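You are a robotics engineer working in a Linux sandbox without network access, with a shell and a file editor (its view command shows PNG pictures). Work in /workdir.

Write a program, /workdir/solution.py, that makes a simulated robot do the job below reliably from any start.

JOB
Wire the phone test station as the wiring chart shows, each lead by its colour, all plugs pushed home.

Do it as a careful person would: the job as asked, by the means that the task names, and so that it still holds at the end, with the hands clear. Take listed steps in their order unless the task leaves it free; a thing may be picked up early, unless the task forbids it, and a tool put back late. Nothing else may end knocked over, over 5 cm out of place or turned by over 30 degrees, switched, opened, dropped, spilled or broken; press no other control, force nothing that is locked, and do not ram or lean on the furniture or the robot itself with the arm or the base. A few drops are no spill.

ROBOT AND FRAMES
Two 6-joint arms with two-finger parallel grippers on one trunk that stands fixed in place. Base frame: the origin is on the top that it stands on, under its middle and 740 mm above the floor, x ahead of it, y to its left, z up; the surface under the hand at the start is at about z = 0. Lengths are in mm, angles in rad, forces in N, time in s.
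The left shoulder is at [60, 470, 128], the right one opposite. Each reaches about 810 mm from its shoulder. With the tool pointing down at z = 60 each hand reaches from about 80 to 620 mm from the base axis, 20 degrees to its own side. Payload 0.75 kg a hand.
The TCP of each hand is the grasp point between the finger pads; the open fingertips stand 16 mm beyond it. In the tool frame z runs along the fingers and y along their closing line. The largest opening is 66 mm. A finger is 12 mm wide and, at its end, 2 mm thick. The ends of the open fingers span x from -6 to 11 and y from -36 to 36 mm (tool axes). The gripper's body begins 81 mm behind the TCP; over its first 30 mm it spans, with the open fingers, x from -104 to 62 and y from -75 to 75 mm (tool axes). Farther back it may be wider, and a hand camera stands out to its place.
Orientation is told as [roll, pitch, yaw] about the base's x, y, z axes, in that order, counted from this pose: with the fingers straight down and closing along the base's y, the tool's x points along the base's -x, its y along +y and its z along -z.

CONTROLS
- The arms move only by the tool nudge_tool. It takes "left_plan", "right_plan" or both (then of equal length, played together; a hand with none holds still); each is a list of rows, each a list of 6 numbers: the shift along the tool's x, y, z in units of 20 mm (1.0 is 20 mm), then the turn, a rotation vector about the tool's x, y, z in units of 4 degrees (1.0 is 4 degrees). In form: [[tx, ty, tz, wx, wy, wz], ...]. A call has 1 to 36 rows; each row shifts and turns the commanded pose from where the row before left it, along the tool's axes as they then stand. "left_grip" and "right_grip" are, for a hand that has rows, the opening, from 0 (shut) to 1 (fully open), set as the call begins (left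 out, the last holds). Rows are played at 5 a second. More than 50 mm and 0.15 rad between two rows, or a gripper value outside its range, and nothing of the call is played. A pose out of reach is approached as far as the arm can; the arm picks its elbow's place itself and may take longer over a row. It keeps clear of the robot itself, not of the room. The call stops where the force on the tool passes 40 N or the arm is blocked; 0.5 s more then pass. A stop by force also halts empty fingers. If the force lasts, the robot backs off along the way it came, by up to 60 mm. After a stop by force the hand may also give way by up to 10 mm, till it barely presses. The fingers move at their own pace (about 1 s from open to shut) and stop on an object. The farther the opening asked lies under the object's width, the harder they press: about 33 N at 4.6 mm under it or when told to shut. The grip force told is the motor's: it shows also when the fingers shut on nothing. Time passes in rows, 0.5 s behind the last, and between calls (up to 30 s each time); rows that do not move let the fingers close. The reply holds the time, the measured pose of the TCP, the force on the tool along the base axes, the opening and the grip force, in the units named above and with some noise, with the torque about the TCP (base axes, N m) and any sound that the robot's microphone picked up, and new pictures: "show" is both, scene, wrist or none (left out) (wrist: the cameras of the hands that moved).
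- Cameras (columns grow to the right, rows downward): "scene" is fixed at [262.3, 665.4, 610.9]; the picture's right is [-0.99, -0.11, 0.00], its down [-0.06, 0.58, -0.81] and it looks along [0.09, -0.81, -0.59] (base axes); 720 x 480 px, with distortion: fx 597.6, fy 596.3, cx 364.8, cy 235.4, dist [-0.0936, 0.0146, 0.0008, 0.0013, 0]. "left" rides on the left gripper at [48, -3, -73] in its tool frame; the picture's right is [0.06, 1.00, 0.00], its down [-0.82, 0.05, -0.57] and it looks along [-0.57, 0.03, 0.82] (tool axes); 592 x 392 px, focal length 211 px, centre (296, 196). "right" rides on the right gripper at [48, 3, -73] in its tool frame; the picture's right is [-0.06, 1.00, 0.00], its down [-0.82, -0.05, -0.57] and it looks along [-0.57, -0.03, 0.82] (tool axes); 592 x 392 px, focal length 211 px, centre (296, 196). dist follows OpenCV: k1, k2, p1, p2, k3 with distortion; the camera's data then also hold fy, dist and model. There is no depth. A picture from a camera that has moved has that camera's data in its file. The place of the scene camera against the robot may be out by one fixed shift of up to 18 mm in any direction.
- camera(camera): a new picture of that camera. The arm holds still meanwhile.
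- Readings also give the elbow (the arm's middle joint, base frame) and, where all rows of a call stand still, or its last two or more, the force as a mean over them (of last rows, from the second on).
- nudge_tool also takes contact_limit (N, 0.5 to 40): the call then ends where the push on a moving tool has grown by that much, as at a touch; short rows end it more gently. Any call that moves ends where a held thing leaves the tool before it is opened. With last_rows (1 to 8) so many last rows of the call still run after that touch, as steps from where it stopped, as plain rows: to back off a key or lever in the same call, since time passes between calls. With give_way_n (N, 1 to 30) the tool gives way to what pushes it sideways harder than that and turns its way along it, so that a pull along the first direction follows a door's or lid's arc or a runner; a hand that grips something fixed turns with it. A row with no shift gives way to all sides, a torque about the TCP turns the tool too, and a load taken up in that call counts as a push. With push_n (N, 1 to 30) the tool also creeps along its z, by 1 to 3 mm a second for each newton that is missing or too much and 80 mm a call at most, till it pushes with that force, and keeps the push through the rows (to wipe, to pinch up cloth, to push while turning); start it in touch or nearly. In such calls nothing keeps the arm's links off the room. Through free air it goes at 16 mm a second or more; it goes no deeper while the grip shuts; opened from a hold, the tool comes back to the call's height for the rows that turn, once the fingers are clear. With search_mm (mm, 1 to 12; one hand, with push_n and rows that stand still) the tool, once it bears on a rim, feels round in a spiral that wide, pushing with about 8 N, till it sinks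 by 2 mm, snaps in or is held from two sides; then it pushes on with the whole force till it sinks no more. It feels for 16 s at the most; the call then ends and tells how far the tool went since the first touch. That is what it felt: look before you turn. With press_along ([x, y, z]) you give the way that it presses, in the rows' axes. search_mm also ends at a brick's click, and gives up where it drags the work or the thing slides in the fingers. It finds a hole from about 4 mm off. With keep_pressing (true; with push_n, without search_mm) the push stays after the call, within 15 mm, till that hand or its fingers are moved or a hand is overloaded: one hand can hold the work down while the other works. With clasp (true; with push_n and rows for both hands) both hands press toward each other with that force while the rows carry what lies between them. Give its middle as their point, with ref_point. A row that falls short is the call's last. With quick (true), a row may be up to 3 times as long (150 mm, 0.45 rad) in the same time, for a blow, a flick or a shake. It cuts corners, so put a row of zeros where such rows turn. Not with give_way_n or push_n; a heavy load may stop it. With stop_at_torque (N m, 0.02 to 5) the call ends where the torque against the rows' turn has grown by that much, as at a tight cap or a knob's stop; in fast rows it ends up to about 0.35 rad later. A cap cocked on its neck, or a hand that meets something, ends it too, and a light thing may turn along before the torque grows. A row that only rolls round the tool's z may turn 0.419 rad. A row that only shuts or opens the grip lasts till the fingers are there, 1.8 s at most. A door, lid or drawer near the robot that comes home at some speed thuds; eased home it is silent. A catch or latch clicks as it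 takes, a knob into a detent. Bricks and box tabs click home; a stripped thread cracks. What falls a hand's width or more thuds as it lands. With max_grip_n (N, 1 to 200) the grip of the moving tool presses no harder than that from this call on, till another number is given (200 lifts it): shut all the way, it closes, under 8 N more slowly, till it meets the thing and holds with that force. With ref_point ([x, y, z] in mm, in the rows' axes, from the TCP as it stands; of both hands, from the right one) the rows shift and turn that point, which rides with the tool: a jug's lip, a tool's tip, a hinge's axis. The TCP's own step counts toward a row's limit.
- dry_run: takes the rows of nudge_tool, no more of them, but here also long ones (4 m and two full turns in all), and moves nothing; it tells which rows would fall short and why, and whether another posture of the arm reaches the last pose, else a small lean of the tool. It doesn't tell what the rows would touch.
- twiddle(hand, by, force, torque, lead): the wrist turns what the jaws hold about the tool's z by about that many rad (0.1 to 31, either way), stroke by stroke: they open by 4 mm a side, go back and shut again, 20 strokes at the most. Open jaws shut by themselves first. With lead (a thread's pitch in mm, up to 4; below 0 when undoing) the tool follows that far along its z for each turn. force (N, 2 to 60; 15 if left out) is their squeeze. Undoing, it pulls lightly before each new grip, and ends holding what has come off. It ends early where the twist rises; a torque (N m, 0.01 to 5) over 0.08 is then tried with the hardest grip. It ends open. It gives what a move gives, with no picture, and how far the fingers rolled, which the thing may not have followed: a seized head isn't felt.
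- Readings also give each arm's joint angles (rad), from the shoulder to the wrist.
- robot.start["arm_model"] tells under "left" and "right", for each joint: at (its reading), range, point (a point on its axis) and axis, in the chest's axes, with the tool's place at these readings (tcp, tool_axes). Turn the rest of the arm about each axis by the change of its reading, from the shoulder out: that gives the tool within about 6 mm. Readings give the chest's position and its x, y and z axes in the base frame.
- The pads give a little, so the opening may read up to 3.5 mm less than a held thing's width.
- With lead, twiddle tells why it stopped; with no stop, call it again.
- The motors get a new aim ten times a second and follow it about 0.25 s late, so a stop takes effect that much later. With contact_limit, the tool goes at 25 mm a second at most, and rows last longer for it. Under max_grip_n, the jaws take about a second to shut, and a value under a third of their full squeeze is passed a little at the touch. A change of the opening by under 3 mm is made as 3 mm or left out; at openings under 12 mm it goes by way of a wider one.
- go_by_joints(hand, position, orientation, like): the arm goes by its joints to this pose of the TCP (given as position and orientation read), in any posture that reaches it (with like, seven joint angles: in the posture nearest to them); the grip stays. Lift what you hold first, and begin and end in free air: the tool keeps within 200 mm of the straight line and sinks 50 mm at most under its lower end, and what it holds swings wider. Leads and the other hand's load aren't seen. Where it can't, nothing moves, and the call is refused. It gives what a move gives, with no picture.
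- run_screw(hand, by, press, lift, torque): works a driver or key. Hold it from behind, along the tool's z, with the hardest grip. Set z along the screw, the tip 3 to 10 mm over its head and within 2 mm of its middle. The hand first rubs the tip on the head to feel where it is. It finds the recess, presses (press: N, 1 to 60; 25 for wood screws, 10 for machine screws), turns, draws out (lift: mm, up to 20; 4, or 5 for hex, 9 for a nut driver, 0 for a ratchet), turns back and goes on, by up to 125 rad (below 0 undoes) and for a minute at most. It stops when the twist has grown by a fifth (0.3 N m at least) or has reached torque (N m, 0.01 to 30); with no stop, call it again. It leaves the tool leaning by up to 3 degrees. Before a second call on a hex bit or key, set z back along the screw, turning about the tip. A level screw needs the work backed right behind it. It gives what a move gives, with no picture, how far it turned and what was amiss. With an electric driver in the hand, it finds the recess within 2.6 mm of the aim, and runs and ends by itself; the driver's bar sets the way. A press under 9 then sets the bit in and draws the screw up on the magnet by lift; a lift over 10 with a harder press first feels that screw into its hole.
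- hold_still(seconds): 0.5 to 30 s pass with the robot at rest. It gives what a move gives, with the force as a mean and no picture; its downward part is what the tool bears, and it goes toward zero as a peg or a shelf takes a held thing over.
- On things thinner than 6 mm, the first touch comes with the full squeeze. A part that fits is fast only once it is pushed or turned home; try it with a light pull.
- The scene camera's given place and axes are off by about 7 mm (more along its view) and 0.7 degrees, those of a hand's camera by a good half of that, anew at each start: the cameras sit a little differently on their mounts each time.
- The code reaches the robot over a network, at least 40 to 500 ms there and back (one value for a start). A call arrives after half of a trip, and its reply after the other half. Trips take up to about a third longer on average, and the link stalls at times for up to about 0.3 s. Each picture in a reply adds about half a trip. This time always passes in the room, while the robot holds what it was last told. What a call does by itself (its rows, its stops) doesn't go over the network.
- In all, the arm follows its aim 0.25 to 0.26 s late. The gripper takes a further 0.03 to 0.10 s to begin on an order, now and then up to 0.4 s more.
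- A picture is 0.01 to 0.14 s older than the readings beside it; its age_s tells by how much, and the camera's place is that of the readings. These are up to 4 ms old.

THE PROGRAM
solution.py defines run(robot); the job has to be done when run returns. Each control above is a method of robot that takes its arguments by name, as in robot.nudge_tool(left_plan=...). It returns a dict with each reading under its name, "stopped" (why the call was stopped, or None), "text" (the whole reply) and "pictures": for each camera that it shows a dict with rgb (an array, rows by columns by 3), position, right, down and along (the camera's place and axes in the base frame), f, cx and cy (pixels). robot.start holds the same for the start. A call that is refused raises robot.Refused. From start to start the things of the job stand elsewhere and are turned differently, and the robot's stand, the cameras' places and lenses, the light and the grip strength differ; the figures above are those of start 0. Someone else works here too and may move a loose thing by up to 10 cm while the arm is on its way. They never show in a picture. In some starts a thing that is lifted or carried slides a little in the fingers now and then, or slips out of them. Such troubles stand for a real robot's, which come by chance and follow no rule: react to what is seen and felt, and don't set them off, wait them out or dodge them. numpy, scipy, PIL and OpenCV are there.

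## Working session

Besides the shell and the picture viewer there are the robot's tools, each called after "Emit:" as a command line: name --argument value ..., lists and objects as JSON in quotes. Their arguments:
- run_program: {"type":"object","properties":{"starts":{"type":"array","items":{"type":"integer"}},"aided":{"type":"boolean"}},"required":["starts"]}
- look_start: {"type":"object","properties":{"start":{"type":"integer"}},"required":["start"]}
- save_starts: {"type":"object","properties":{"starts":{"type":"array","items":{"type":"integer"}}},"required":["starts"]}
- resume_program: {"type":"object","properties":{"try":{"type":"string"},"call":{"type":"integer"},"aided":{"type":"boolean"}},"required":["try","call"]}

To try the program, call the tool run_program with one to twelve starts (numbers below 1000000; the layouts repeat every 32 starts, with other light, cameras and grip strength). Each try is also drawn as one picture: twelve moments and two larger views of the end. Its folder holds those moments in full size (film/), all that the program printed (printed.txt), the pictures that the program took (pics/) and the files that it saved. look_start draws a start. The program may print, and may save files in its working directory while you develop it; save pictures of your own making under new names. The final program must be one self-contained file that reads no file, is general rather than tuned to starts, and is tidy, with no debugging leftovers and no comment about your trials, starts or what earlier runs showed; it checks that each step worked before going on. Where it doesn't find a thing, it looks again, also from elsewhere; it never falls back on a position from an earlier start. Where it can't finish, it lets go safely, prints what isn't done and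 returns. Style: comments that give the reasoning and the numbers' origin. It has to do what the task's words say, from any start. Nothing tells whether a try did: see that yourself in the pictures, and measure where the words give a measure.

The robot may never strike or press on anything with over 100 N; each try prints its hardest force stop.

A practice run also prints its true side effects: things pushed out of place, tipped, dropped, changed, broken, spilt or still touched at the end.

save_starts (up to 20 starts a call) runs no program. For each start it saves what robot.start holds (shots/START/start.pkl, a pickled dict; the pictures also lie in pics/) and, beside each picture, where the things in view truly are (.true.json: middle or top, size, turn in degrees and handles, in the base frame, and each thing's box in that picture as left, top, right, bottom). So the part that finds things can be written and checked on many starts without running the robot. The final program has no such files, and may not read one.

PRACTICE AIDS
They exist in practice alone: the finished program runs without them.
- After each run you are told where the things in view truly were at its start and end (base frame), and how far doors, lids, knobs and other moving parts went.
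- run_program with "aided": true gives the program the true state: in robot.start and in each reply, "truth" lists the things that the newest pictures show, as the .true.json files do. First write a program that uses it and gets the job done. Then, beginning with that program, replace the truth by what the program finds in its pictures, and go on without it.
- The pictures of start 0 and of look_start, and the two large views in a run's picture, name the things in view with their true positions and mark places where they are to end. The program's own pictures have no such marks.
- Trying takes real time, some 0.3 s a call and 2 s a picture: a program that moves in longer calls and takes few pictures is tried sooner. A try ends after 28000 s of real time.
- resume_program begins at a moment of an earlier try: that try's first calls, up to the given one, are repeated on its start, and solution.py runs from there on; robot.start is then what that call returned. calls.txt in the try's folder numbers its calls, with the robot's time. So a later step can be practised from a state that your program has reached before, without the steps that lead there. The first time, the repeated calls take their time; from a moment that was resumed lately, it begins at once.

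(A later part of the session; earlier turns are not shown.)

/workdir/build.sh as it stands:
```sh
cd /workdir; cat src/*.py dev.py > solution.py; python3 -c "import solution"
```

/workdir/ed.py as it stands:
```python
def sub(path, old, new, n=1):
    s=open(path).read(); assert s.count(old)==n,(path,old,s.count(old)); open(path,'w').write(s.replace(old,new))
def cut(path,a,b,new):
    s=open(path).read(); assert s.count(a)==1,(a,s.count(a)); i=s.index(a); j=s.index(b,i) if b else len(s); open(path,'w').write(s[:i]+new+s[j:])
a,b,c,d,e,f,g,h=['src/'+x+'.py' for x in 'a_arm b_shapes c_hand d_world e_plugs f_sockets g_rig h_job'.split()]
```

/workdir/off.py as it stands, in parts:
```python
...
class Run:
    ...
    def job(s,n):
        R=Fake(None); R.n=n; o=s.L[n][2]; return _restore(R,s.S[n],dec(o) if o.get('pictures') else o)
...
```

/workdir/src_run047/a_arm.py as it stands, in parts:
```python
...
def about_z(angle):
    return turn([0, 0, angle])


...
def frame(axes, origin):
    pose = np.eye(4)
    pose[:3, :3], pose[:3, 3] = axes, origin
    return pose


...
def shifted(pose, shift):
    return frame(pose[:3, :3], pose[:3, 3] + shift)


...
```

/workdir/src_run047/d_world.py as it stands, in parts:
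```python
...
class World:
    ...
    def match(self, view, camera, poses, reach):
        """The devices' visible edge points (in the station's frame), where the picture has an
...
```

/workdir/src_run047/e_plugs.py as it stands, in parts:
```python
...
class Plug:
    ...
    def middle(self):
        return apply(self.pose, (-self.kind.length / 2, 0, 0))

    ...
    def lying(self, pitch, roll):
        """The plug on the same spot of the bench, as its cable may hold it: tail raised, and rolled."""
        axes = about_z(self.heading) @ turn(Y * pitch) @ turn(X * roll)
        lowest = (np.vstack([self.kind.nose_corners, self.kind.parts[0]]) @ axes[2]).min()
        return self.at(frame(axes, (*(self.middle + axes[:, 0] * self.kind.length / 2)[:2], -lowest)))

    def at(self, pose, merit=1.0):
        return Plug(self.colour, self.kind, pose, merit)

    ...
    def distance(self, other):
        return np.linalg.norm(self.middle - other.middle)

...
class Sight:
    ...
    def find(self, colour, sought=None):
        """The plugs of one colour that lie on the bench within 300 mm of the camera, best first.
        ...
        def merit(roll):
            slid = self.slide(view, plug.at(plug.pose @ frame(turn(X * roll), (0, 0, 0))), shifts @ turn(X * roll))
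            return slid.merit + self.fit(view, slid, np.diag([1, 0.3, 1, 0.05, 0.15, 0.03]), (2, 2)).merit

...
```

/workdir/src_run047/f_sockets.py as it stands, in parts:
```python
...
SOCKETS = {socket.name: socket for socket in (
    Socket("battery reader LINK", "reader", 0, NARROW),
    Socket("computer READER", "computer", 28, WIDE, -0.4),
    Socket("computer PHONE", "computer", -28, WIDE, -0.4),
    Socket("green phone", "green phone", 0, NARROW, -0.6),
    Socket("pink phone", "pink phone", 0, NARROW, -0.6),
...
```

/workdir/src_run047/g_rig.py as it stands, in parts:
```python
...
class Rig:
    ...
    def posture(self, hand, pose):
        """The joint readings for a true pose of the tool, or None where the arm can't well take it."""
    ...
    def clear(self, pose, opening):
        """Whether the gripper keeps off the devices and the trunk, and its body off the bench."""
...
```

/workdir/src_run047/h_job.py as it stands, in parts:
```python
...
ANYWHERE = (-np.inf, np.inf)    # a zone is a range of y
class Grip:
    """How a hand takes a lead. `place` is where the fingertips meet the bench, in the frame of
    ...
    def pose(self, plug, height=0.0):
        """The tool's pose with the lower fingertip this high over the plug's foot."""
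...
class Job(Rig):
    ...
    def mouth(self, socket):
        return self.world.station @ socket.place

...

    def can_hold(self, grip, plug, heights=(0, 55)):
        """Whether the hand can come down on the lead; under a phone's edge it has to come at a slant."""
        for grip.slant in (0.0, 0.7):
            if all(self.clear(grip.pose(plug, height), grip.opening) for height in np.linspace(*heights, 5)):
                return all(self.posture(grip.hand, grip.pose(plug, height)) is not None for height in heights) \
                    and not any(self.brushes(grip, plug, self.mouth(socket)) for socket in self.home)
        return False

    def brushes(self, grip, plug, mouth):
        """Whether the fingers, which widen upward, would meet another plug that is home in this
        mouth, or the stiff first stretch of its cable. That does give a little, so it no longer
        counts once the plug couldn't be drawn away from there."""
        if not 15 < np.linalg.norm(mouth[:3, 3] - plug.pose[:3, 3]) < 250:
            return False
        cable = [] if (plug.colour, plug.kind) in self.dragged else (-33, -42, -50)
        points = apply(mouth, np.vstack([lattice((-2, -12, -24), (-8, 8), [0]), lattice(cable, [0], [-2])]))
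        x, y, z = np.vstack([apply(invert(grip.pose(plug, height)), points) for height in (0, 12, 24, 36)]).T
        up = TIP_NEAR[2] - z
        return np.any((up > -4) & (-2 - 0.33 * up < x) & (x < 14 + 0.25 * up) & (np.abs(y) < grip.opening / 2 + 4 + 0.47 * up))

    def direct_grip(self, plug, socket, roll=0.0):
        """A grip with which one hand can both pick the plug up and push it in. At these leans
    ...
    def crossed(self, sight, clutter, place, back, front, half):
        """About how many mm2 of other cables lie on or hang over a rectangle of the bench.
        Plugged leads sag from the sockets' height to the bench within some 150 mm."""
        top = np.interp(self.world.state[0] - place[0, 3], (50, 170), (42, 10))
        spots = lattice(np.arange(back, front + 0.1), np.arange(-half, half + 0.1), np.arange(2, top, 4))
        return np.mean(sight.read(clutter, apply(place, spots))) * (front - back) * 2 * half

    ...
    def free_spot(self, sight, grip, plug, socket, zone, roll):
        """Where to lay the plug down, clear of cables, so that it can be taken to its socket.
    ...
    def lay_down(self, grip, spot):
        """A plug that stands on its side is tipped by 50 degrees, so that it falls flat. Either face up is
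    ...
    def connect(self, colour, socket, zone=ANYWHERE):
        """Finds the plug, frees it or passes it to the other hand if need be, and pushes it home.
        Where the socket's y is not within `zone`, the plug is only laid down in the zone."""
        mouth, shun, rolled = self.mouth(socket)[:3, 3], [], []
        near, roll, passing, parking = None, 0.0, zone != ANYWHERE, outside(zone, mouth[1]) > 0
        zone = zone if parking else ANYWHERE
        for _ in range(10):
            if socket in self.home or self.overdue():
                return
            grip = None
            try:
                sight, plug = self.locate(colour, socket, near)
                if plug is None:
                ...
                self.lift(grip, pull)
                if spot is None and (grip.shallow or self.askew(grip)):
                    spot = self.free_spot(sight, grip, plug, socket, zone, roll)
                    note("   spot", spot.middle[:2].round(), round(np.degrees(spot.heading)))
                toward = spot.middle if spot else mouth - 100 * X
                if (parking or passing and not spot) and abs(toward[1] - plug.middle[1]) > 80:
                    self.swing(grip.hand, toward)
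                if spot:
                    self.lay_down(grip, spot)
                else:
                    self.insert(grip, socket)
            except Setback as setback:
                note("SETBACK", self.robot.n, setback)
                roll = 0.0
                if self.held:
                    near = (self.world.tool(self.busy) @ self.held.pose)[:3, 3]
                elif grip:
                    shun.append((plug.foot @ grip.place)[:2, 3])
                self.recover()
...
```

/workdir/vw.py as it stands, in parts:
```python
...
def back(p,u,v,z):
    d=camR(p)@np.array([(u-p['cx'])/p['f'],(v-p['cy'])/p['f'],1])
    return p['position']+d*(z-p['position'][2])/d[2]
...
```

```bash
cd /workdir && python3 sm.py 047 344 346 378 | fold -w 230
```

```text
== 344 | S yellow/blue blue/yellow| 23 Y>battery c0 UNLINK| S blue/yellow| PASS blue red -237| 53 B>IN c0 P shift| 73 B>POWER c0 - +| 113 R>OUT c0 +| GATHER yellow 130.0 -30.0| 137 Y>battery c0 P shift| PASS black yellow 30| 160 K
>pink c0 shift| 175 K>pink c0 shift| 191 K>pink c0 shift| 206 K>pink c0 shift| 222 K>pink c0 shift| 239 K>pink c0 shift| 255 K>pink c7 +| 280 K>PHONE c0 P shift| 299 Y>READER c0 +| 321 Y>battery c0 - +| 353 K>PHONE c0 +| 385 R>gre
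en c112 shift| 401 R>green c0 shift| 417 R>green c0 shift| 433 R>green c0 - +| 472 B>IN c0 +| I 502 pink 0.59 1.0 -4
== 346 | S | PASS blue red -308| 20 B>IN c0 P shift| 39 B>POWER c0 +| 67 R>OUT c0 +| PASS yellow black 258| 95 Y>READER c0 P shift| 113 Y>battery c0 P shift shift-CABLE| 165 Y>it c0 w1.7| 178 K>pink c0 shift| 192 K>pink c0 shift| 
208 K>pink c0 +| 238 K>PHONE c0 +| 263 Y>READER c56 +| 287 Y>battery c33 shift-CABLE w1.4| 297 Y>battery c0 shift-CABLE w1.7| 307 Y>battery c0 shift-CABLE w1.7| 317 Y>battery c24 +| 346 R>green c0 +| 372 B>IN c0 +
== 378 | S | PASS blue red -308| 20 B>IN c0 P shift| 39 B>POWER c0 +| 63 R>OUT c0 +| PASS yellow black 258| 96 Y>READER c0 P shift| 113 Y>battery c0 P shift| 132 K>pink c0 shift| 146 K>pink c0 shift| 161 K>pink c0 +| 189 K>PHONE c
0 - +| 232 Y>READER c154 +| 260 Y>battery c38| 275 Y>battery c0 +| 303 R>green c0 +| 330 B>IN c0 +
```

```bash
cd /workdir && sed -n 228,248p src/h_job.py; ls runs 2>/dev/null | tail -3; ls | head -80; cat sm.py | head -30
```

```text
        bad = [other.middle[:2] for other in self.awkward if (other.colour, other.kind) == (plug.colour, plug.kind)]
        for old in bad:
            costs += 3 * np.maximum(min(45 * len(bad), 135) - np.linalg.norm(spots[:, :2] - old, axis=1), 0)
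        spots, costs = spots[costs < 1e6], costs[costs < 1e6]
        places = [plug.at(frame(about_z(heading), (x, y, plug.kind.height / 2))) for x, y, heading in spots]

        def best(costs):
            stopgap = None
            for k in np.argsort(costs):
                if stopgap and costs[k] > 1e4 and outside(zone, stopgap.pose[1, 3]) <= 0:
                    break
                if self.can_hold(copy.copy(grip), places[k]):
                    # The plug won't come to rest quite where it is put.
                    if all(self.direct_grip(places[k].at(shifted(places[k].pose, Y * aside)), socket, roll) for aside in (-15, 15)):
                        return places[k]
                    stopgap = stopgap or places[k]
            if stopgap is None:
                raise Setback("there is no room to lay the plug down")
            return stopgap

        spot = best(costs)
047_start428
047_start460
047_start492
__pycache__
al.py
ba.pk
ba.py
build.sh
camerr.py
charts.py
cx.py
cx2.py
dev.py
devx.py
dv.py
e1.py
e2.py
ed.py
fe.py
final.py
final_solution.py
fing.py
fm.py
front9.st
fz.py
hb.py
held_cases.pk
hv.py
ie.py
insp.pk
kin.py
ks.py
lag2.py
lag3.py
lag4.py
lag5.py
lagfit.py
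lay.py
lay2.py
lay2.txt
lg.py
meas.py
mkstates.py
mo.py
mont.py
off.py
oor.pk
oor.py
ov.py
ov2.py
p1.py
pics
pk.py
pl.py
q1.py
q2.py
q3.py
q4.py
q5.py
q6.py
q7.py
rm.py
ro.py
runs
shots
show.py
sm.py
solution.py
src
src_ctx2
src_ctx3
src_ctx4
src_ctx5
src_run021
src_run022
src_run024
src_run027
src_run028
src_run029
src_run030
src_run031
src_run037
import sys,glob,re,collections
# sm.py RUN [starts]: one line per pick, setbacks, odd inspections
run=int(sys.argv[1])
for d in sorted(glob.glob(f'runs/{run:03d}_start*'),key=lambda d:int(d.split('start')[1])):
    s=d.split('start')[1]
    if len(sys.argv)>2 and s not in sys.argv[2:]: continue
    out=[];pecks=0
    for l in open(d+'/notes.txt'):
        w=l.split()
        if re.match(r'\d+ (yellow|black|red|blue)',l):
            m=re.search(r'crossed (\d+)',l)
            out.append(f"\n {w[0]} {'K' if w[1]=='black' else w[1][0].upper()}>{w[3] if w[3] not in('phone','reader') else w[2]} c{m.group(1)}"+(' P' if 'PARK' in l else ' UNLINK' if 'UNLINK' in l else ''))
        elif l.startswith('sweep'): out.append('\n S '+' '.join(x for x in w if '/' in x))
        elif l.startswith(('pass','gather')): out.append('\n '+w[0].upper()+' '+' '.join(w[1:]))
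        elif l.startswith('   shift grip'): out.append(' shift' + ('' if '[-10.' in l else '-CABLE'))
        elif l.startswith('   press'): out.append(' +' if 'snap' in l else ' -')
        elif l.startswith('   shut') and not(abs(float(w[2])-15.85)<.5 or abs(float(w[2])-11.4)<.5): out.append(' w'+w[2])
        elif l.startswith('SETBACK'): out.append(' !'+' '.join(w[1:9]))
        elif l.startswith('inspect'):
            m=re.search(r'(\d\.\d+) (-?\d+\.\d) (-?\d+)',l)
            if float(m.group(1))<.6 or float(m.group(2))>1.4 or abs(int(m.group(3)))>3: out.append('\n I '+' '.join(w[1:2])+' '+(w[3] if w[3] not in('phone','reader') else w[2])+' '+m.group(0))
    t=''.join(out).split('\n')
    print('==',s,'|'.join(t))
```

```bash
cd /workdir && grep -nE "^[0-9]+ (yellow|black|red|blue)|spot|shift grip|pass|gather|SETB" runs/047_start344/notes.txt | sed -n 14,80p; grep -nE "^[0-9]+ (yellow|black|red|blue)|spot|shift grip|pass|gather|SETB" runs/047_start378/notes.txt | sed -n 14,34p
```

```text
163:   shift grip left 0.3 [-10.   0.] 1.0 41
164:   spot [262. 166.] 46
174:175 black pink phone [279. 169.] -6 merit 0.92 crossed 0 None 
175:   shift grip left 0.3 [-10.   0.] 1.0 41
176:   spot [245. 125.] 23
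186:191 black pink phone [257. 128.] -14 merit 0.89 crossed 0 None 
187:   shift grip left 0.3 [-10.   0.] 1.0 25
188:   spot [292. 166.] 46
199:206 black pink phone [302. 174.] 32 merit 0.86 crossed 0 None 
200:   shift grip left 0.3 [-10.   0.] 1.0 25
201:   spot [232. 181.] 46
212:222 black pink phone [252. 182.] 27 merit 0.89 crossed 0 None 
213:   shift grip left 0.3 [-10.   0.] 1.0 25
214:   spot [245. 125.] 23
225:239 black pink phone [253. 127.] 9 merit 0.86 crossed 0 None 
226:   shift grip left 0.3 [-10.   0.] 1.0 22
227:   spot [245.  50.] 23
237:255 black pink phone [253.  53.] -5 merit 0.91 crossed 7 ('right', 0.5, 0.0) 
262:280 black computer PHONE [271. 182.] 72 merit 0.85 crossed 0 None PARK [-inf  30.]
263:   shift grip left 0.3 [-10.   0.] 1.0 41
264:   spot [319.  -5.] 0
282:299 yellow computer READER [320. 125.] 30 merit 0.88 crossed 0 ('left', 0.5, 0.0) 
303:321 yellow battery reader LINK [353.  66.] -32 merit 0.83 crossed 0 ('left', 0.5, 0.0) 
334:353 black computer PHONE [349.  19.] 25 merit 0.89 crossed 0 ('left', 0.5, 0.0) 
365:385 red green phone [ 359. -232.] -2 merit 0.93 crossed 112 None 
366:   shift grip right 0.3 [-10.   0.] 99.5 41
367:   spot [320. -66.] 0
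376:401 red green phone [345. -65.] 43 merit 0.91 crossed 0 None 
377:   shift grip right 0.3 [-10.   0.] 1.0 27
378:   spot [365.  10.] 0
387:417 red green phone [363.   1.] 60 merit 0.91 crossed 0 None 
388:   shift grip left 0.1 [-10.   0.] 1.0 41
389:   spot [335.  54.] 0
401:433 red green phone [353.   3.] 49 merit 0.93 crossed 0 ('left', 0.25, 0.0) 
438:472 blue meter IN [ 369. -356.] -14 merit 0.85 crossed 0 ('right', 0.5, 0.0) 
153:132 black pink phone [295. 163.] -27 merit 0.89 crossed 0 None 
154:   shift grip left 0.3 [-10.   0.] 1.0 24
155:   spot [251. 144.] 46
165:146 black pink phone [269. 151.] 9 merit 0.95 crossed 0 None 
166:   shift grip left 0.3 [-10.   0.] 1.0 25
167:   spot [217.  47.] 0
176:161 black pink phone [225.  48.] -28 merit 0.95 crossed 0 ('right', 0.5, 0.0) 
203:189 black computer PHONE [283. 158.] 62 merit 0.9 crossed 0 ('left', 0.5, 0.0) 
249:232 yellow computer READER [289. 309.] -1 merit 0.66 crossed 154 ('left', 0.5, 0.0) 
282:260 yellow battery reader LINK [321. 339.] 94 merit 0.44 crossed 38 ('left', 0.5, 0.0) 
289:   spot [281. 272.] 0
292:275 yellow battery reader LINK [290. 290.] 70 merit 0.75 crossed 0 ('left', 0.5, 0.0) 
318:303 red green phone [ 317. -275.] -6 merit 0.9 crossed 0 ('right', 0.5, 0.0) 
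344:330 blue meter IN [ 296. -414.] -21 merit 0.83 crossed 0 ('right', 0.38, 0.0) 
```

```bash
cd /workdir && cat oor.py | head -40; cat q7.py | head -40; cat dev.py | head -90; cat src/g_rig.py
```

```text
import sys,glob
from off import *
from multiprocessing import Pool
def one(d):
    run,s=int(d[5:8]),int(d.split('start')[1]); R=Run(run,s); out=[]
    for n,(name,k,o) in enumerate(R.L):
        if name!='nudge_tool' or n not in R.S: continue
        side='left' if 'left_plan' in k else 'right'
        J=R.job(n) if False else None
        st=[h for h in R.S[n]['hands'] if h['side']==side][0]
        sh=st['points'][1]; pose=st['pose']
        key=next((x for x in o if 'out of reach' in x),None)
        P=apply(pose,gripper_points(66)); room=np.linalg.norm(P-sh,axis=1).min()
        if room>150 and not key: continue
        hor=np.linalg.norm((P-sh)[:,:2],axis=1).min(); wr=apply(pose,(0,0,-200))
        out.append((bool(key),s,n,side,pose[:3,3],round(np.degrees(heading_of(pose))),round(room),round(hor),round(np.linalg.norm(wr-sh)),st['q'],key and (key+str(o[key]))[:150]))
    return out
with Pool(8) as p: A=sum(p.map(one,sorted(glob.glob('runs/02[789]_start*'))),[])
pickle.dump(A,open('oor.pk','wb'))
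for a in A:
    if a[0]: print(*a[1:])
ok=[a for a in A if not a[0]]
seen=set()
for a in sorted(ok,key=lambda a:a[6]):
    k=(a[1],a[3],a[6]//4)
    if k in seen or a[6]>128: continue
    seen.add(k); print('ok',*a[1:10])
from off import *
import sys,re,collections
from multiprocessing import Pool
COL={n:(c,'wide' if i==0 else 'narrow') for c in WIRING for i,n in enumerate(WIRING[c])}
def one(d):
    r,s=int(d[-30:].split('runs/')[1][:3]),int(d.split('start')[1])
    L=log(r,s); out=[]; N=open(d+'/notes.txt').read().split('\n')
    for i,l in enumerate(N):
        m=re.match(r'\d+ (\w+) (battery reader LINK|computer READER|computer PHONE|green phone|pink phone|meter OUT|meter IN|charger POWER)',l)
        if m: sock=m.group(2); k=0
        m=re.match(r'\s+load (\d+) \[(.*?)\]',l)
        if m:
            n=int(m.group(1)); tip=np.array(m.group(2).split(),float); c,kind=COL[sock]; k+=1
            t=[t for t in L[n][2].get('truth',[]) if t['name']==f'{kind} {c} plug']
            res=next((x for x in N[i:] if x.startswith('   press')),'')
            if t:
                x=t[0]['centre'][0]; face=290+50*round((x+15-290)/50)
                depth=x-(face-10)+9 if kind=='wide' else x-(face-10.8)+7
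                out.append((sock,kind,k,tip[0],round(depth,1),'snap' in res,d[-12:],n))
    return out
if __name__=='__main__':
    ds=[d for r in (30,31,37,38,43) for d in glob.glob(f'/workdir/runs/{r:03d}_start*')]
    res=[x for o in Pool(6).map(one,ds) for x in o]
    print(len(res),'first pecks',sum(x[2]==1 for x in res),'ok',sum(x[2]==1 and x[5] for x in res))
    for s in SOCKETS:
        g=[x for x in res if x[0]==s and x[2]==1]
        print(s,len(g),'ok',sum(x[5] for x in g),'true-est',np.percentile([x[4]-x[3] for x in g],[0,10,50,90,100]))
    for x in sorted(res):
        if not x[5]: print(*x)


# ---- development only
import pickle as _pk, time as _tm, traceback as _tb
np.set_printoptions(suppress=True, precision=1, linewidth=220)
_nf = None
def note(*w):
    global _nf
    if _nf is None: _nf = open('notes.txt', 'w')
    print(*w, file=_nf, flush=True)
class _Rec:
    def __init__(s, r):
        s._r = r; s.start = r.start; s.Refused = r.Refused; s._f = open('log.pk', 'wb'); s.n = 0
        s._put('start', {}, r.start)
    def _put(s, n, k, o):
        o = dict(o)
        o['pictures'] = {c: {**p, 'rgb': cv2.imencode('.png', p['rgb'])[1]} for c, p in (o.get('pictures') or {}).items()}
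        _pk.dump((n, k, o), s._f); s._f.flush()
    def __getattr__(s, n):
        def f(**k):
            o = getattr(s._r, n)(**k); s.n += 1; s._put(n, k, o); return o
        return f
_run = run
def run(robot):
    try: _run(_Rec(robot))
    except _Enough: print("cut short")
class _Enough(Exception): pass
_Job_init = Job.__init__
def _init(self, robot):
    _Job_init(self, robot); robot.__dict__['job'] = self
Job.__init__ = _init
def _state(job):
    simple = lambda o: {k: copy.deepcopy(v) for k, v in o.__dict__.items() if k not in ('robot', 'reply')}
    plug = lambda p: p and (p.colour, p.kind.name, p.pose)
    return dict(world=simple(job.world), hands=[simple(h) for h in job.hands], busy=job.busy and job.busy.side, held=plug(job.held),
                seen=[plug(p) for p in job.seen.values()], home={s.name: c for s, c in job.home.items()},
                places={n: s.place for n, s in SOCKETS.items()})
def _restore(robot, d, reply):
    job = Job.__new__(Job); job.robot = robot; job.hands = []
    for h in d['hands']:
        H = Hand.__new__(Hand); H.__dict__.update(h); H.robot = robot; H.reply = reply; H.__dict__.setdefault("halted", None); H.__dict__.setdefault("barred", []); H.__dict__.setdefault("latched", 0 if job.hands else len(d["home"])); job.hands.append(H)
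    job.world = World(job.hands); job.world.__dict__.update(d['world'])
    plug = lambda p: p and Plug(p[0], WIDE if p[1] == 'wide' else NARROW, p[2])
    job.busy = {h.side: h for h in job.hands}.get(d['busy']); job.held = plug(d['held']); job.mirages = []; job.awkward = []; job.dragged = set(); job.glimpse = None; job.chance = np.random.default_rng(0)
    job.seen = {(p.colour, p.kind): p for p in map(plug, d['seen'])}; job.home = {SOCKETS[n]: c for n, c in d['home'].items()}
    for n, p in d['places'].items(): SOCKETS[n].place = p
    return job
def _getattr(s, n):
    def f(**k):
        # the state as it stands after the last reply was worked in; only the aim is already that of this call
        if 'job' in s.__dict__:
            st = _state(s.job)
            for h, H in zip(st['hands'], s.job.hands):
                h['next_aim'] = h['aim']
                h['aim'] = getattr(H, '_aim0', h['aim']) if H.side + '_plan' in k else h['aim']
            with open('states.pk', 'ab') as g: _pk.dump((s.n, st), g)
        if s.n > 700: raise _Enough()
        o = getattr(s._r, n)(**k); s.n += 1; s._put(n, k, o); return o
    return f
_Rec.__getattr__ = _getattr
_rows = Arm.rows
def _rows2(self, poses):
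    self._aim0 = self.aim
    return _rows(self, poses)
Arm.rows = _rows2


# ---------------------------------------------------------------- moving and looking

class Setback(Exception):
    """A step didn't work, and may be tried again."""


def heading_of(tool):
    return np.arctan2(-tool[0, 1], tool[1, 1])


class Rig:
    """Both hands, moved by their true poses. Only one at a time is out over the bench."""

    def __init__(self, robot):
        self.robot = robot
        self.hands = [Hand(robot, side) for side in ("left", "right")]
        self.world = World(self.hands)
        self.busy = None

    def posture(self, hand, pose):
        """The joint readings for a true pose of the tool, or None where the arm can't well take it."""
        wrist, shoulder = apply(pose, (0, 0, -200)), hand.points[1]
        # Upper arm and forearm are 606 mm together, and folded tightly the arm meets its own base.
        # The trunk is a pole of 45 mm radius at the origin.
        reach = wrist[:2] - shoulder[:2]
        nearest = shoulder[:2] + reach * np.clip(-shoulder[:2] @ reach / (reach @ reach), 0, 1)
        if not 190 < np.linalg.norm(wrist - shoulder) < 585 or np.linalg.norm(nearest) < 110 or hand.room(pose) < 105:
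            return None
        bearing = np.arctan2(reach[1], reach[0])
        roll = (heading_of(pose) - bearing + np.pi) % (2 * np.pi) - np.pi
        q = self.world.reading(hand, pose, np.array([-hand.sign * bearing, 0.2, 1.5, 0, 1.3, hand.sign * roll]))
        if q is None or np.any(q < hand.limits[:, 0] + 0.08) or np.any(q > hand.limits[:, 1] - 0.08) or q[4] < 0.3:
            return None
        return None if any(np.abs(q - barred)[:3].max() < 0.08 for barred in hand.barred) else q

    def clear(self, pose, opening):
        """Whether the gripper keeps off the devices and the trunk, and its body off the bench."""
        points = apply(pose, gripper_points(opening))
        for name, place in self.world.devices().items():
            local = apply(invert(place), points)
            if np.all((local > DEVICES[name].low - 2) & (local < DEVICES[name].high + 2), 1).any():
                return False
        body = gripper_points(opening)[:, 2] < -45
        return np.linalg.norm(points[:, :2], axis=1).min() > 70 and points[body, 2].min() > 10

    def reaches(self, hand, opening, *poses):
        return all(self.posture(hand, pose) is not None and self.clear(pose, opening) for pose in poses)

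    def passable(self, hand, poses):
        pose, q = self.world.tool(hand), hand.q
        low, high = hand.limits[:, 0] + 0.03, hand.limits[:, 1] - 0.03
        low[4] = 0.2        # near 0 the wrist's first and last joint line up
        low, high, room = np.minimum(low, q - 0.02), np.maximum(high, q + 0.02), min(95, hand.room(pose) - 2)
        for goal in poses:
            step = gap(pose, goal)
            count = int(max(np.linalg.norm(step[:3]) / 40, np.linalg.norm(step[3:]) / 0.2)) + 1
            for k in range(1, count + 1):
                between = moved(pose, step * k / count)
                q = self.world.reading(hand, between, q)
                if q is None or np.any(q < low) or np.any(q > high) or hand.room(between) < room:
                    return False
            pose = goal
        return True

    def go(self, hand, *poses, **options):
        """Moves the tool straight through true poses."""
        if not self.passable(hand, poses):
            raise Setback("the arm can't get there")
        goals, q = [], hand.q
        for pose in poses:
            q = self.world.reading(hand, pose, q)
            goals.append(hand.forward(q)[0])
        hand.move(*goals, **options)
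        if hand.halted:
            raise Setback(hand.halted)

    def settle(self, hand, pose, within, **options):
        """Goes to a pose, and again while friction leaves the tool too far to the side of it."""
        for _ in range(3):
            self.go(hand, pose, **options)
            if np.linalg.norm(gap(self.world.tool(hand), pose)[:2]) < within:
                break

    def route(self, hand, goal, height=110.0):
        """Poses that lead up, over and down to a goal, turning the way round that the wrist allows; or None."""
        here = self.world.tool(hand)
        ends = [shifted(pose, Z * max(0, height - pose[2, 3])) for pose in (here, goal)]
        spin = (heading_of(goal) - heading_of(here) + np.pi) % (2 * np.pi) - np.pi
        middle = (ends[0][:3, 3] + ends[1][:3, 3]) / 2
        detours = [[]] + [[frame(tool_axes(heading_of(here) + total / 2, 0.15), middle + shift)]
                          for total in (spin, spin - np.sign(spin) * 2 * np.pi)
                          for shift in (0 * X, 50 * hand.sign * Y, 120 * hand.sign * Y, 80 * X)]
        for detour in detours:
            poses = [ends[0], *detour, ends[1], goal]
            if self.passable(hand, poses):
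                return poses
        # Close to a joint's end no straight line will do, and the joints are turned evenly instead.
        for end in (ends[1], frame(tool_axes(0, 0.3), (260, 200 * hand.sign, 220))):
            q = self.posture(hand, end)
            poses = [] if q is None else [self.world.tool(hand, between) for between in np.linspace(hand.q, q, 16)[1:]]
            if poses and all(self.clear(pose, hand.opening) and pose[2, 3] > min(here[2, 3] - 5, 80) for pose in poses) \
                    and self.passable(hand, poses + [ends[1], goal]):
                return poses + [ends[1], goal]
        return None

    def travel(self, hand, goal, height=110.0, **options):
        self.call(hand)
        poses = self.route(hand, goal, height)
        if poses is None:
            raise Setback("the arm can't get there")
        self.go(hand, *poses, **options)

    def call(self, hand):
        """Makes room for a hand: the other one goes to its own side."""
        other = self.busy
        if other not in (None, hand):
            self.travel(other, frame(tool_axes(0, 0.1), (290, 420 * other.sign, 220)), pace=45)
        self.busy = hand

    def view(self, hand):
        if hand.side not in (hand.reply.get("pictures") or {}):
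            hand.play([hand.aim], show="wrist")
        return hand.view()

    def look(self, hand):
        """Brings the map up to date with the hand's picture, and gives what it shows."""
        view = self.view(hand)
        self.world.observe(hand, view)
        return Sight(view, self.world.camera(hand), self.world.devices())

    def look_down(self, spot, hands):
        """Looks at a spot from as nearly above it as one of these hands can. Where that isn't
        possible, it looks from behind: most cables run that way, so their height misleads least."""
        for asides in ((0, 35), (70, 110, 160)):
            for hand in hands:
                for aside in asides:
                    for lean, ahead in ((-0.3, -15), (-0.55, 30), (-0.1, -45), (0.1, -75), (0.3, -110), (-0.7, 70)):
                        axes, eye = tool_axes(0, lean), np.array([spot[0] + ahead, spot[1] + aside * hand.sign, 180])
                        pose = frame(axes, eye - axes @ hand.mount[:3, 3])
                        if eye[0] < self.world.state[0] - 15 and hand.room(pose) > 122 and self.reaches(hand, 66, pose) \
                                and self.route(hand, pose):
                            self.travel(hand, pose, pace=45, grip=66, show="wrist")
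                            return self.look(hand)
        return None

    def survey(self):
        """Each hand finds its camera's mount over the bare bench, and then the station."""
        for hand in self.hands[::-1]:
            for x, y in ((190, 170), (170, 100), (220, 260)):
                self.travel(hand, frame(tool_axes(0, -0.35), (x, y * hand.sign, 175)), pace=45, grip=66, show="wrist")
                if hand.find_mount() > 0.6:
                    break
            for x, y, z, lean in ((260, 130, 290, 0.55), (300, 80, 300, 0.45), (220, 160, 300, 0.6)):
                self.travel(hand, frame(tool_axes(0, lean), (x, y * hand.sign, z)), pace=45, show="wrist")
                if self.world.survey(hand, hand.view()):
                    break
            else:
                raise Setback("the station isn't to be seen")
        return True
```

```bash
cd /workdir && cat off.py | head -50 && python3 - <<'E'
from ed import *
sub(h,"""                    # The plug won't come to rest quite where it is put.
                    if all(self.direct_grip(places[k].at(shifted(places[k].pose, Y * aside)), socket, roll) for aside in (-15, 15)):
                        return places[k]
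""","""                    # The plug won't come to rest quite where it is put, and its cable may turn it back.
                    rests = [plug.at(frame(about_z(heading), places[k].pose[:3, 3] + aside * Y))
                             for aside, heading in ((-15, 0.3), (15, -0.3), (0, spots[k, 2]))]
                    if all(self.direct_grip(rest, socket, roll) for rest in rests):
                        return places[k]
""")
E
sh build.sh
```

```text
import glob
exec(''.join(open(f).read() for f in sorted(glob.glob('/workdir/src/[a-y]_*.py'))))
from vw import log,pic,up,lab,crop,montage,load
import time
note=print
np.set_printoptions(suppress=True,precision=2,linewidth=220)
class Fake:
    def __init__(s,o): s.start=o
def dec(o):
    o=dict(o);o['pictures']={c:{**p,'rgb':cv2.imdecode(p['rgb'],1)} for c,p in o['pictures'].items()};return o
def base(view,z): return cv2.resize(np.uint8(np.clip(view.rgb,0,1.4)**.7*200*(0.6+0.4*view.free[...,None])),None,fx=z,fy=z,interpolation=cv2.INTER_CUBIC)
def draw(W,hand,view,z=2,im=None):
    im=base(view,z);p=W.match(view,W.camera(hand),W.devices(),2)[0]
    for u in view.project(apply(invert(W.camera(hand))@W.station,p)): dot(im,u,z)
    return im
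def dot(im,u,z,c=(255,0,255),r=1.0): cv2.circle(im,tuple(int(v) for v in np.round(((u+.5)*z-.5)*16)),int(16*r),c,-1,cv2.LINE_AA,4)
class Replay:
    """plays a logged run back to the program, whatever it asks for"""
    Refused=RuntimeError
    def __init__(s,L): s.L=L;s.n=0;s.start=dec(L[0][2])
    def __getattr__(s,name):
        def f(**k):
            s.n+=1
            if s.n>=len(s.L): raise StopIteration
            assert s.L[s.n][0]==name,(s.n,name,s.L[s.n][0])
            o=s.L[s.n][2]
            return dec(o) if o.get('pictures') else o
        return f
def deg(g): return np.r_[g[:3], np.degrees(g[3:])]
import pickle
exec('def _restore'+open('/workdir/dev.py').read().split('def _restore')[1].split('def _getattr')[0])
def states(run,start):
    out={}
    with open(glob.glob(f'/workdir/runs/{run:03d}_start{start}')[0]+'/states.pk','rb') as f:
        while True:
            try: n,s=pickle.load(f); out[n]=s
            except EOFError: return out
class Run:
    def __init__(s,run,start): s.L=log(run,start); s.S=states(run,start)
    def job(s,n):
        R=Fake(None); R.n=n; o=s.L[n][2]; return _restore(R,s.S[n],dec(o) if o.get('pictures') else o)
    def sight(s,n):
        J=s.job(n); H=[h for h in J.hands if h.side in s.L[n][2]['pictures']][0]
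        return J,H,Sight(H.view(),J.world.camera(H),J.world.devices())
def outl(im,S,plug,z,c=(255,0,255)):
    for u in plug.outline(S.view,S.into@plug.pose)[1]: dot(im,u,z,c)
def grey(a,z): return cv2.resize(np.uint8(np.clip(a,0,1)*255)[...,None].repeat(3,2),None,fx=z,fy=z,interpolation=cv2.INTER_NEAREST)
```

```bash
cd /workdir && cat > hop.py <<'E'
from off import *
import sys,re
from multiprocessing import Pool
note=lambda *a:None
class Blank:
    camera=frame(np.eye(3),(0,0,2000)); bench=None
    def read(s,m,p): return np.zeros(p.shape[:-1])
    def clutter(s): return None
def one(d):
    r,s=int(d.split('runs/')[1][:3]),int(d.split('start')[1]); out=[]; R=None
    N=open(d+'/notes.txt').read().split('\n')
    for i,l in enumerate(N):
        m=re.match(r'(\d+) (\w+) (.*?) \[(.*?)\] (-?\d+) merit.* None $',l)
        if m and N[i+1].startswith('   shift grip') and '[-10.' in N[i+1]:
            R=R or Run(r,s); n=int(m.group(1)); J=R.job(n); J.look_down=lambda *a:None
            sock=SOCKETS[m.group(3)]; xy=np.array(m.group(4).split(),float); hd=np.radians(int(m.group(5)))
            plug=Plug(m.group(2),sock.kind,frame(about_z(hd),(*xy,sock.kind.height/2)))
            plug=plug.at(shifted(plug.pose,np.r_[xy-plug.middle[:2],0]))
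            w=N[i+1].split(); hand=[h for h in J.hands if h.side==w[2]][0]
            J.seen.pop((plug.colour,plug.kind),None)
            t=time.time()
            try: sp=J.free_spot(Blank(),Grip(hand,float(w[3]),plug.kind),plug,sock,ANYWHERE,0.0)
            except Setback: out.append((s,n,'none')); continue
            t=time.time()-t
            ok=[bool(J.direct_grip(plug.at(frame(about_z(h),sp.pose[:3,3])),sock)) for h in (-0.6,-0.3,0,0.3,0.6)]
            old=next(x for x in N[i:] if x.startswith('   spot'))
            nxt=next((x for x in N[i+1:] if re.match(r'\d+ \w+ '+m.group(3),x)),'')
            out.append((s%32,s,n,m.group(3)[:5],w[2][0],xy,old[8:],'->',sp.middle[:2].round(),round(np.degrees(sp.heading)),''.join('+' if o else '.' for o in ok),round(t,1),'| was',nxt[nxt.find('['):nxt.find('merit')],'None' in nxt))
    return out
if __name__=='__main__':
    ds=[d for r in map(int,sys.argv[1:]) for d in glob.glob(f'/workdir/runs/{r:03d}_start*')]
    for o in Pool(6).map(one,ds):
        for x in o: print(*x)
E
time python3 hop.py 45 47
```

```text
24 280 144 pink  l [320. 212.] [320. -20.] 0 -> [335.  25.] 0 .++++ 267.0 | was [327. -16.] -22  False
24 280 278 green r [ 364. -233.] [306. -65.] 0 -> [336. -20.] 0 ++++. 0.6 | was [ 359. -134.] -10  True
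24 280 298 green r [ 359. -134.] [321.  40.] 0 -> [336.  -5.] 0 +++++ 0.5 | was [327.  36.] 55  False
31 287 188 pink  l [290. 131.] [283.  26.] 0 -> [283.  26.] 0 +++++ 0.9 | was [288.  28.] -13  False
24 248 149 pink  l [320. 212.] [320. -20.] 0 -> [335.  25.] 0 .++++ 268.0 | was [326. -17.] -22  False
24 248 279 green r [ 360. -228.] [320. -65.] 0 -> [335. -20.] 0 ++++. 2.1 | was [335. -66.] 56  True
24 248 296 green r [335. -66.] [320.  40.] 0 -> [320.  10.] 0 +++++ 0.5 | was [334.   3.] 56  False
25 281 96 pink  l [287. 190.] [230. -55.] 0 -> [185.  50.] 0 +++++ 133.5 | was [239. -55.] -19  False
12 268 142 pink  l [408. 150.] [346. -46.] 0 -> [286.  29.] 0 +++++ 99.5 | was [362. -38.] -68  False
12 268 281 batte l [330. 158.] [301. 194.] 0 -> [316. 179.] 0 +++++ 0.4 | was [301. 195.] 34  False
12 268 327 compu l [377. 195.] [271.  29.] 0 -> [271.  29.] 0 +++++ 0.9 | was [288.  61.] 59  False
12 268 404 compu l [284.  42.] [331. -31.] 0 -> [301.  44.] 0 +++++ 0.6 | was [278.   1.] -145  False
26 282 96 pink  l [297. 162.] [278. -73.] 0 -> [308.  17.] 0 +++++ 33.3 | was [284. -69.] -24  False
26 282 180 batte l [331. -21.] [310.  47.] 0 -> [310.  47.] 0 +++++ 1.0 | was [310.  43.] 56  False
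30 286 218 pink  l [263. 177.] [264.  18.] 0 -> [234.  48.] 0 +++++ 119.0 | was [268.  19.] -29  False
28 284 204 pink  l [292. 160.] [269. -82.] -23 -> [268.  33.] 0 +++++ 37.4 | was [294. 163.] -18  True
28 284 218 pink  l [294. 163.] [269. -72.] 0 -> [269.  33.] 0 +++++ 40.6 | was [273. -71.] -22  False
12 396 126 pink  l [399. 142.] [364.  95.] 46 -> [286.  29.] 0 +++++ 153.3 | was [378. 105.] 29  False
24 344 160 pink  l [319. 212.] [262. 166.] 46 -> [289.  39.] 0 .++++ 240.2 | was [279. 169.] -6  True
24 344 175 pink  l [279. 169.] [245. 125.] 23 -> [289.  39.] 0 .++++ 76.5 | was [257. 128.] -14  True
24 344 191 pink  l [257. 128.] [292. 166.] 46 -> [289.  39.] 0 .++++ 38.3 | was [302. 174.] 32  True
24 344 206 pink  l [302. 174.] [232. 181.] 46 -> [289.  40.] 0 .++++ 61.3 | was [252. 182.] 27  True
24 344 222 pink  l [252. 182.] [245. 125.] 23 -> [289.  39.] 0 .++++ 9.4 | was [253. 127.] 9  True
24 344 239 pink  l [253. 127.] [245.  50.] 23 -> [274.  39.] 0 .++++ 9.0 | was [253.  53.] -5  False
24 344 385 green r [ 359. -232.] [320. -66.] 0 -> [335. -21.] 0 ++++. 0.4 | was [345. -65.] 43  True
24 344 401 green r [345. -65.] [365.  10.] 0 -> [335.  -5.] 0 +++++ 0.2 | was [363.   1.] 60  True
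24 344 417 green l [363.   1.] [335.  54.] 0 -> [335.  39.] 0 +++++ 0.2 | was [353.   3.] 49  False
17 337 127 pink  l [354. 159.] [367.  14.] 46 -> [274.  37.] 0 +++++ 32.4 | was [377.  20.] 0  False
12 460 124 pink  l [398. 142.] [364.  96.] 46 -> [285.  29.] 0 +++++ 151.6 | was [379. 106.] 28  False
26 410 128 pink  l [295. 163.] [251. 144.] 46 -> [308.  17.] 0 +++++ 37.7 | was [270. 150.] 10  True
26 410 143 pink  l [270. 150.] [233.  47.] 0 -> [263.  32.] 0 +++++ 13.1 | was [241.  49.] -24  False
12 492 127 pink  l [398. 142.] [364.  95.] 46 -> [285.  29.] 0 +++++ 161.4 | was [378. 105.] 28  False
12 428 122 pink  l [398. 142.] [364.  96.] 46 -> [285.  29.] 0 +++++ 135.7 | was [381. 106.] 28  False
26 378 132 pink  l [295. 163.] [251. 144.] 46 -> [307.  17.] 0 +++++ 40.8 | was [269. 151.] 9  True
26 378 146 pink  l [269. 151.] [217.  47.] 0 -> [232.  47.] 0 +++++ 16.0 | was [225.  48.] -28  False
25 345 138 pink  l [287. 190.] [262. 147.] 46 -> [244.  21.] 0 +++++ 117.7 | was [271. 153.] 33  False
26 346 178 pink  l [295. 163.] [250. 144.] 46 -> [307.  17.] 0 +++++ 37.7 | was [269. 151.] 11  True
26 346 192 pink  l [269. 151.] [217.  47.] 0 -> [232.  47.] 0 +++++ 16.1 | was [225.  48.] -30  False
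28 380 126 pink  l [288. 160.] [269.  34.] 0 -> [239.  49.] 0 .++++ 38.7 | was [275.  35.] -23  False
28 348 126 pink  l [283. 158.] [239.  49.] 0 -> [239.  49.] 0 .++++ 33.9 | was [245.  51.] -28  False
real	9m11.643s
user	15m30.089s
sys	0m4.211s
```

```bash
cd /workdir && grep -n "can_hold(.*, (0\|direct_grip\|free_spot" src/*.py && nproc && python3 - <<'E'
from ed import *
cut(h,'''    def can_hold(self, grip, plug, heights=(0, 55)):''','''    def brushes(''','''    def can_hold(self, grip, plug, top=55):
        """Whether the hand can come down on the lead from this height; under a phone's edge it has to come at a slant."""
        if self.posture(grip.hand, grip.pose(plug)) is None:
            return False
        for grip.slant in (0.0, 0.7):
            if all(self.clear(grip.pose(plug, height), grip.opening) for height in np.linspace(0, top, 5)):
                return self.posture(grip.hand, grip.pose(plug, top)) is not None \\
                    and not any(self.brushes(grip, plug, self.mouth(socket)) for socket in self.home)
        return False

''')
E
sed -n 125,175p src/h_job.py; cat ed.py
```

```text
src/h_job.py:129:            grip = hint and self.direct_grip(hint, socket)
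src/h_job.py:160:    def direct_grip(self, plug, socket, roll=0.0):
src/h_job.py:167:                if self.can_hold(grip, plug) and self.can_hold(Grip(hand, lean, plug.kind), seated, (0, 40)):
src/h_job.py:201:    def free_spot(self, sight, grip, plug, socket, zone, roll):
src/h_job.py:243:                    if all(self.direct_grip(rest, socket, roll) for rest in rests):
src/h_job.py:683:                grip = None if parking else self.direct_grip(plug, socket, roll)
src/h_job.py:691:                    spot = self.free_spot(sight, grip, plug, socket, zone, roll)
src/h_job.py:703:                    if roll and sum(other.distance(plug) < 25 for other in rolled) < 2 and self.direct_grip(plug.lying(0, roll), socket, roll):
src/h_job.py:710:                    spot = self.free_spot(sight, grip, plug, socket, zone, roll)
src/h_job.py:880:        grip = self.direct_grip(plug, socket)
2
            hint = self.seen.pop(key, None)
            if hint is None and not spots:
                break
            spot = spots.pop(0) if hint is None else hint.middle
            grip = hint and self.direct_grip(hint, socket)
            sight = self.attempt(self.look_down, spot, self.nearer_first(spot, grip and grip.hand))
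            if sight:
                note("   look", self.robot.n, self.busy.side, spot[:2].round(), self.world.fit)
                self.remember(sight, colour)
                if key in self.seen and np.linalg.norm((self.seen[key].middle - spot) * [0.6, 1, 0]) < 35:
                    return sight, self.seen.pop(key)
        return None, None

    # ------------------------------------------------------------ choosing a grip

    def can_hold(self, grip, plug, top=55):
        """Whether the hand can come down on the lead from this height; under a phone's edge it has to come at a slant."""
        if self.posture(grip.hand, grip.pose(plug)) is None:
            return False
        for grip.slant in (0.0, 0.7):
            if all(self.clear(grip.pose(plug, height), grip.opening) for height in np.linspace(0, top, 5)):
                return self.posture(grip.hand, grip.pose(plug, top)) is not None \
                    and not any(self.brushes(grip, plug, self.mouth(socket)) for socket in self.home)
        return False

    def brushes(self, grip, plug, mouth):
        """Whether the fingers, which widen upward, would meet another plug that is home in this
        mouth, or the stiff first stretch of its cable. That does give a little, so it no longer
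        counts once the plug couldn't be drawn away from there."""
        if not 15 < np.linalg.norm(mouth[:3, 3] - plug.pose[:3, 3]) < 250:
            return False
        cable = [] if (plug.colour, plug.kind) in self.dragged else (-33, -42, -50)
        points = apply(mouth, np.vstack([lattice((-2, -12, -24), (-8, 8), [0]), lattice(cable, [0], [-2])]))
        x, y, z = np.vstack([apply(invert(grip.pose(plug, height)), points) for height in (0, 12, 24, 36)]).T
        up = TIP_NEAR[2] - z
        return np.any((up > -4) & (-2 - 0.33 * up < x) & (x < 14 + 0.25 * up) & (np.abs(y) < grip.opening / 2 + 4 + 0.47 * up))

    def direct_grip(self, plug, socket, roll=0.0):
        """A grip with which one hand can both pick the plug up and push it in. At these leans
        the fingers stay clear of the device's front, and the camera sees the socket."""
        seated = plug.at(self.mouth(socket))
        for hand in sorted(self.hands, key=lambda hand: -seated.middle[1] * hand.sign):
            for lean in (0.5, 0.6, 0.7, 0.38, 0.25):
                grip = Grip(hand, lean, plug.kind, roll=roll)
                if self.can_hold(grip, plug) and self.can_hold(Grip(hand, lean, plug.kind), seated, (0, 40)):
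                    return grip
        return None

    def crossed(self, sight, clutter, place, back, front, half):
        """About how many mm2 of other cables lie on or hang over a rectangle of the bench.
        Plugged leads sag from the sockets' height to the bench within some 150 mm."""
def sub(path, old, new, n=1):
    s=open(path).read(); assert s.count(old)==n,(path,old,s.count(old)); open(path,'w').write(s.replace(old,new))
def cut(path,a,b,new):
    s=open(path).read(); assert s.count(a)==1,(a,s.count(a)); i=s.index(a); j=s.index(b,i) if b else len(s); open(path,'w').write(s[:i]+new+s[j:])
a,b,c,d,e,f,g,h=['src/'+x+'.py' for x in 'a_arm b_shapes c_hand d_world e_plugs f_sockets g_rig h_job'.split()]
```

```bash
cd /workdir && python3 - <<'E'
from ed import *
cut(h,'''    def direct_grip(self, plug, socket, roll=0.0):''','''    def crossed(''','''    def ways_in(self, plug, socket):
        """The hands and leans with which a plug can be pushed in. At these leans the fingers
        stay clear of the device's front, and the camera sees the socket."""
        seated = plug.at(self.mouth(socket))
        return [(hand, lean) for hand in sorted(self.hands, key=lambda hand: -seated.middle[1] * hand.sign)
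                for lean in (0.5, 0.6, 0.7, 0.38, 0.25) if self.can_hold(Grip(hand, lean, plug.kind), seated, 40)]

    def direct_grip(self, plug, ways, roll=0.0):
        """A grip with which one hand can both pick the plug up and push it in, in one of these ways; or None."""
        grips = (Grip(hand, lean, plug.kind, roll=roll) for hand, lean in ways)
        return next((grip for grip in grips if self.can_hold(grip, plug)), None)

''')
sub(h,"grip = hint and self.direct_grip(hint, socket)","grip = hint and self.direct_grip(hint, self.ways_in(hint, socket))")
sub(h,"grip = None if parking else self.direct_grip(plug, socket, roll)","ways = self.ways_in(plug, socket)\n                grip = None if parking else self.direct_grip(plug, ways, roll)")
sub(h,"""                    if roll and sum(other.distance(plug) < 25 for other in rolled) < 2 and self.direct_grip(plug.lying(0, roll), socket, roll):
""","""                    if roll and sum(other.distance(plug) < 25 for other in rolled) < 2 \\
                            and self.direct_grip(plug.lying(0, roll), ways, roll):
""")
sub(h,"        grip = self.direct_grip(plug, socket)\n","        grip = self.direct_grip(plug, self.ways_in(plug, socket))\n")
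sub(h,"""                    # The plug won't come to rest quite where it is put, and its cable may turn it back.
                    rests = [plug.at(frame(about_z(heading), places[k].pose[:3, 3] + aside * Y))
                             for aside, heading in ((-15, 0.3), (15, -0.3), (0, spots[k, 2]))]
                    if all(self.direct_grip(rest, socket, roll) for rest in rests):
                        return places[k]
""","""                    # The plug won't come to rest quite where it is put. Where once wasn't enough, its cable turns it back.
                    yaw = spots[k, 2]
                    rests = ((-15, 0.3), (15, -0.3), (0, yaw)) if again else ((-15, yaw), (15, yaw))
                    if all(self.direct_grip(plug.at(frame(about_z(heading), places[k].pose[:3, 3] + aside * Y)), ways, roll)
                           for aside, heading in rests):
                        return places[k]
""")
sub(h,"""    def free_spot(self, sight, grip, plug, socket, zone, roll):
        \"\"\"Where to lay the plug down, clear of cables, so that it can be taken to its socket.
        If this hand can reach that far, its y is within `zone`.\"\"\"
        mouth = self.mouth(socket)[:3, 3]
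""","""    def free_spot(self, sight, grip, plug, socket, zone, roll, again):
        \"\"\"Where to lay the plug down, clear of cables, so that it can be taken to its socket. If this hand
        can reach that far, its y is within `zone`. `again` says that the last spot didn't serve.\"\"\"
        mouth, ways = self.mouth(socket)[:3, 3], self.ways_in(plug, socket)
""")
sub(h,"""                    spot = self.free_spot(sight, grip, plug, socket, zone, roll)
                    note("   spot", spot.middle[:2].round(), round(np.degrees(spot.heading)))
                    if parking""","""                    spot = self.free_spot(sight, grip, plug, socket, zone, roll, laid and not parking)
                    note("   spot", spot.middle[:2].round(), round(np.degrees(spot.heading)))
                    if parking""")
sub(h,"""                    spot = self.free_spot(sight, grip, plug, socket, zone, roll)
""","""                    spot = self.free_spot(sight, grip, plug, socket, zone, roll, False)
""")
sub(h,"""                    self.lay_down(grip, spot)
                else:""","""                    self.lay_down(grip, spot)
                    laid = True
                else:""")
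sub(h,"""        mouth, shun, rolled = self.mouth(socket)[:3, 3], [], []
""","""        mouth, shun, rolled, laid = self.mouth(socket)[:3, 3], [], [], False
""")
E
sh build.sh; sed -i 's/ANYWHERE,0.0)/ANYWHERE,0.0,True)/; s/sp.pose\[:3,3\])),sock))/sp.pose[:3,3])),J.ways_in(plug,sock)))/; s/Pool(6)/Pool(2)/' hop.py; time python3 hop.py 47
```

```text
12 396 126 pink  l [399. 142.] [364.  95.] 46 -> [286.  29.] 0 +++++ 8.6 | was [378. 105.] 29  False
24 344 160 pink  l [319. 212.] [262. 166.] 46 -> [289.  39.] 0 .++++ 9.2 | was [279. 169.] -6  True
24 344 175 pink  l [279. 169.] [245. 125.] 23 -> [289.  39.] 0 .++++ 7.4 | was [257. 128.] -14  True
24 344 191 pink  l [257. 128.] [292. 166.] 46 -> [289.  39.] 0 .++++ 5.4 | was [302. 174.] 32  True
24 344 206 pink  l [302. 174.] [232. 181.] 46 -> [289.  40.] 0 .++++ 7.5 | was [252. 182.] 27  True
24 344 222 pink  l [252. 182.] [245. 125.] 23 -> [289.  39.] 0 .++++ 1.9 | was [253. 127.] 9  True
24 344 239 pink  l [253. 127.] [245.  50.] 23 -> [274.  39.] 0 .++++ 1.9 | was [253.  53.] -5  False
24 344 385 green r [ 359. -232.] [320. -66.] 0 -> [335. -21.] 0 ++++. 0.2 | was [345. -65.] 43  True
24 344 401 green r [345. -65.] [365.  10.] 0 -> [335.  -5.] 0 +++++ 0.2 | was [363.   1.] 60  True
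24 344 417 green l [363.   1.] [335.  54.] 0 -> [335.  39.] 0 +++++ 0.2 | was [353.   3.] 49  False
17 337 127 pink  l [354. 159.] [367.  14.] 46 -> [274.  37.] 0 +++++ 1.9 | was [377.  20.] 0  False
12 460 124 pink  l [398. 142.] [364.  96.] 46 -> [285.  29.] 0 +++++ 8.3 | was [379. 106.] 28  False
26 410 128 pink  l [295. 163.] [251. 144.] 46 -> [308.  17.] 0 +++++ 2.1 | was [270. 150.] 10  True
26 410 143 pink  l [270. 150.] [233.  47.] 0 -> [263.  32.] 0 +++++ 1.0 | was [241.  49.] -24  False
12 492 127 pink  l [398. 142.] [364.  95.] 46 -> [285.  29.] 0 +++++ 7.9 | was [378. 105.] 28  False
12 428 122 pink  l [398. 142.] [364.  96.] 46 -> [285.  29.] 0 +++++ 7.5 | was [381. 106.] 28  False
26 378 132 pink  l [295. 163.] [251. 144.] 46 -> [307.  17.] 0 +++++ 1.8 | was [269. 151.] 9  True
26 378 146 pink  l [269. 151.] [217.  47.] 0 -> [232.  47.] 0 +++++ 1.0 | was [225.  48.] -28  False
25 345 138 pink  l [287. 190.] [262. 147.] 46 -> [244.  21.] 0 +++++ 5.1 | was [271. 153.] 33  False
26 346 178 pink  l [295. 163.] [250. 144.] 46 -> [307.  17.] 0 +++++ 1.7 | was [269. 151.] 11  True
26 346 192 pink  l [269. 151.] [217.  47.] 0 -> [232.  47.] 0 +++++ 0.9 | was [225.  48.] -30  False
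28 380 126 pink  l [288. 160.] [269.  34.] 0 -> [239.  49.] 0 .++++ 1.8 | was [275.  35.] -23  False
28 348 126 pink  l [283. 158.] [239.  49.] 0 -> [239.  49.] 0 .++++ 1.7 | was [245.  51.] -28  False
real	0m46.486s
user	1m28.295s
sys	0m1.788s
```

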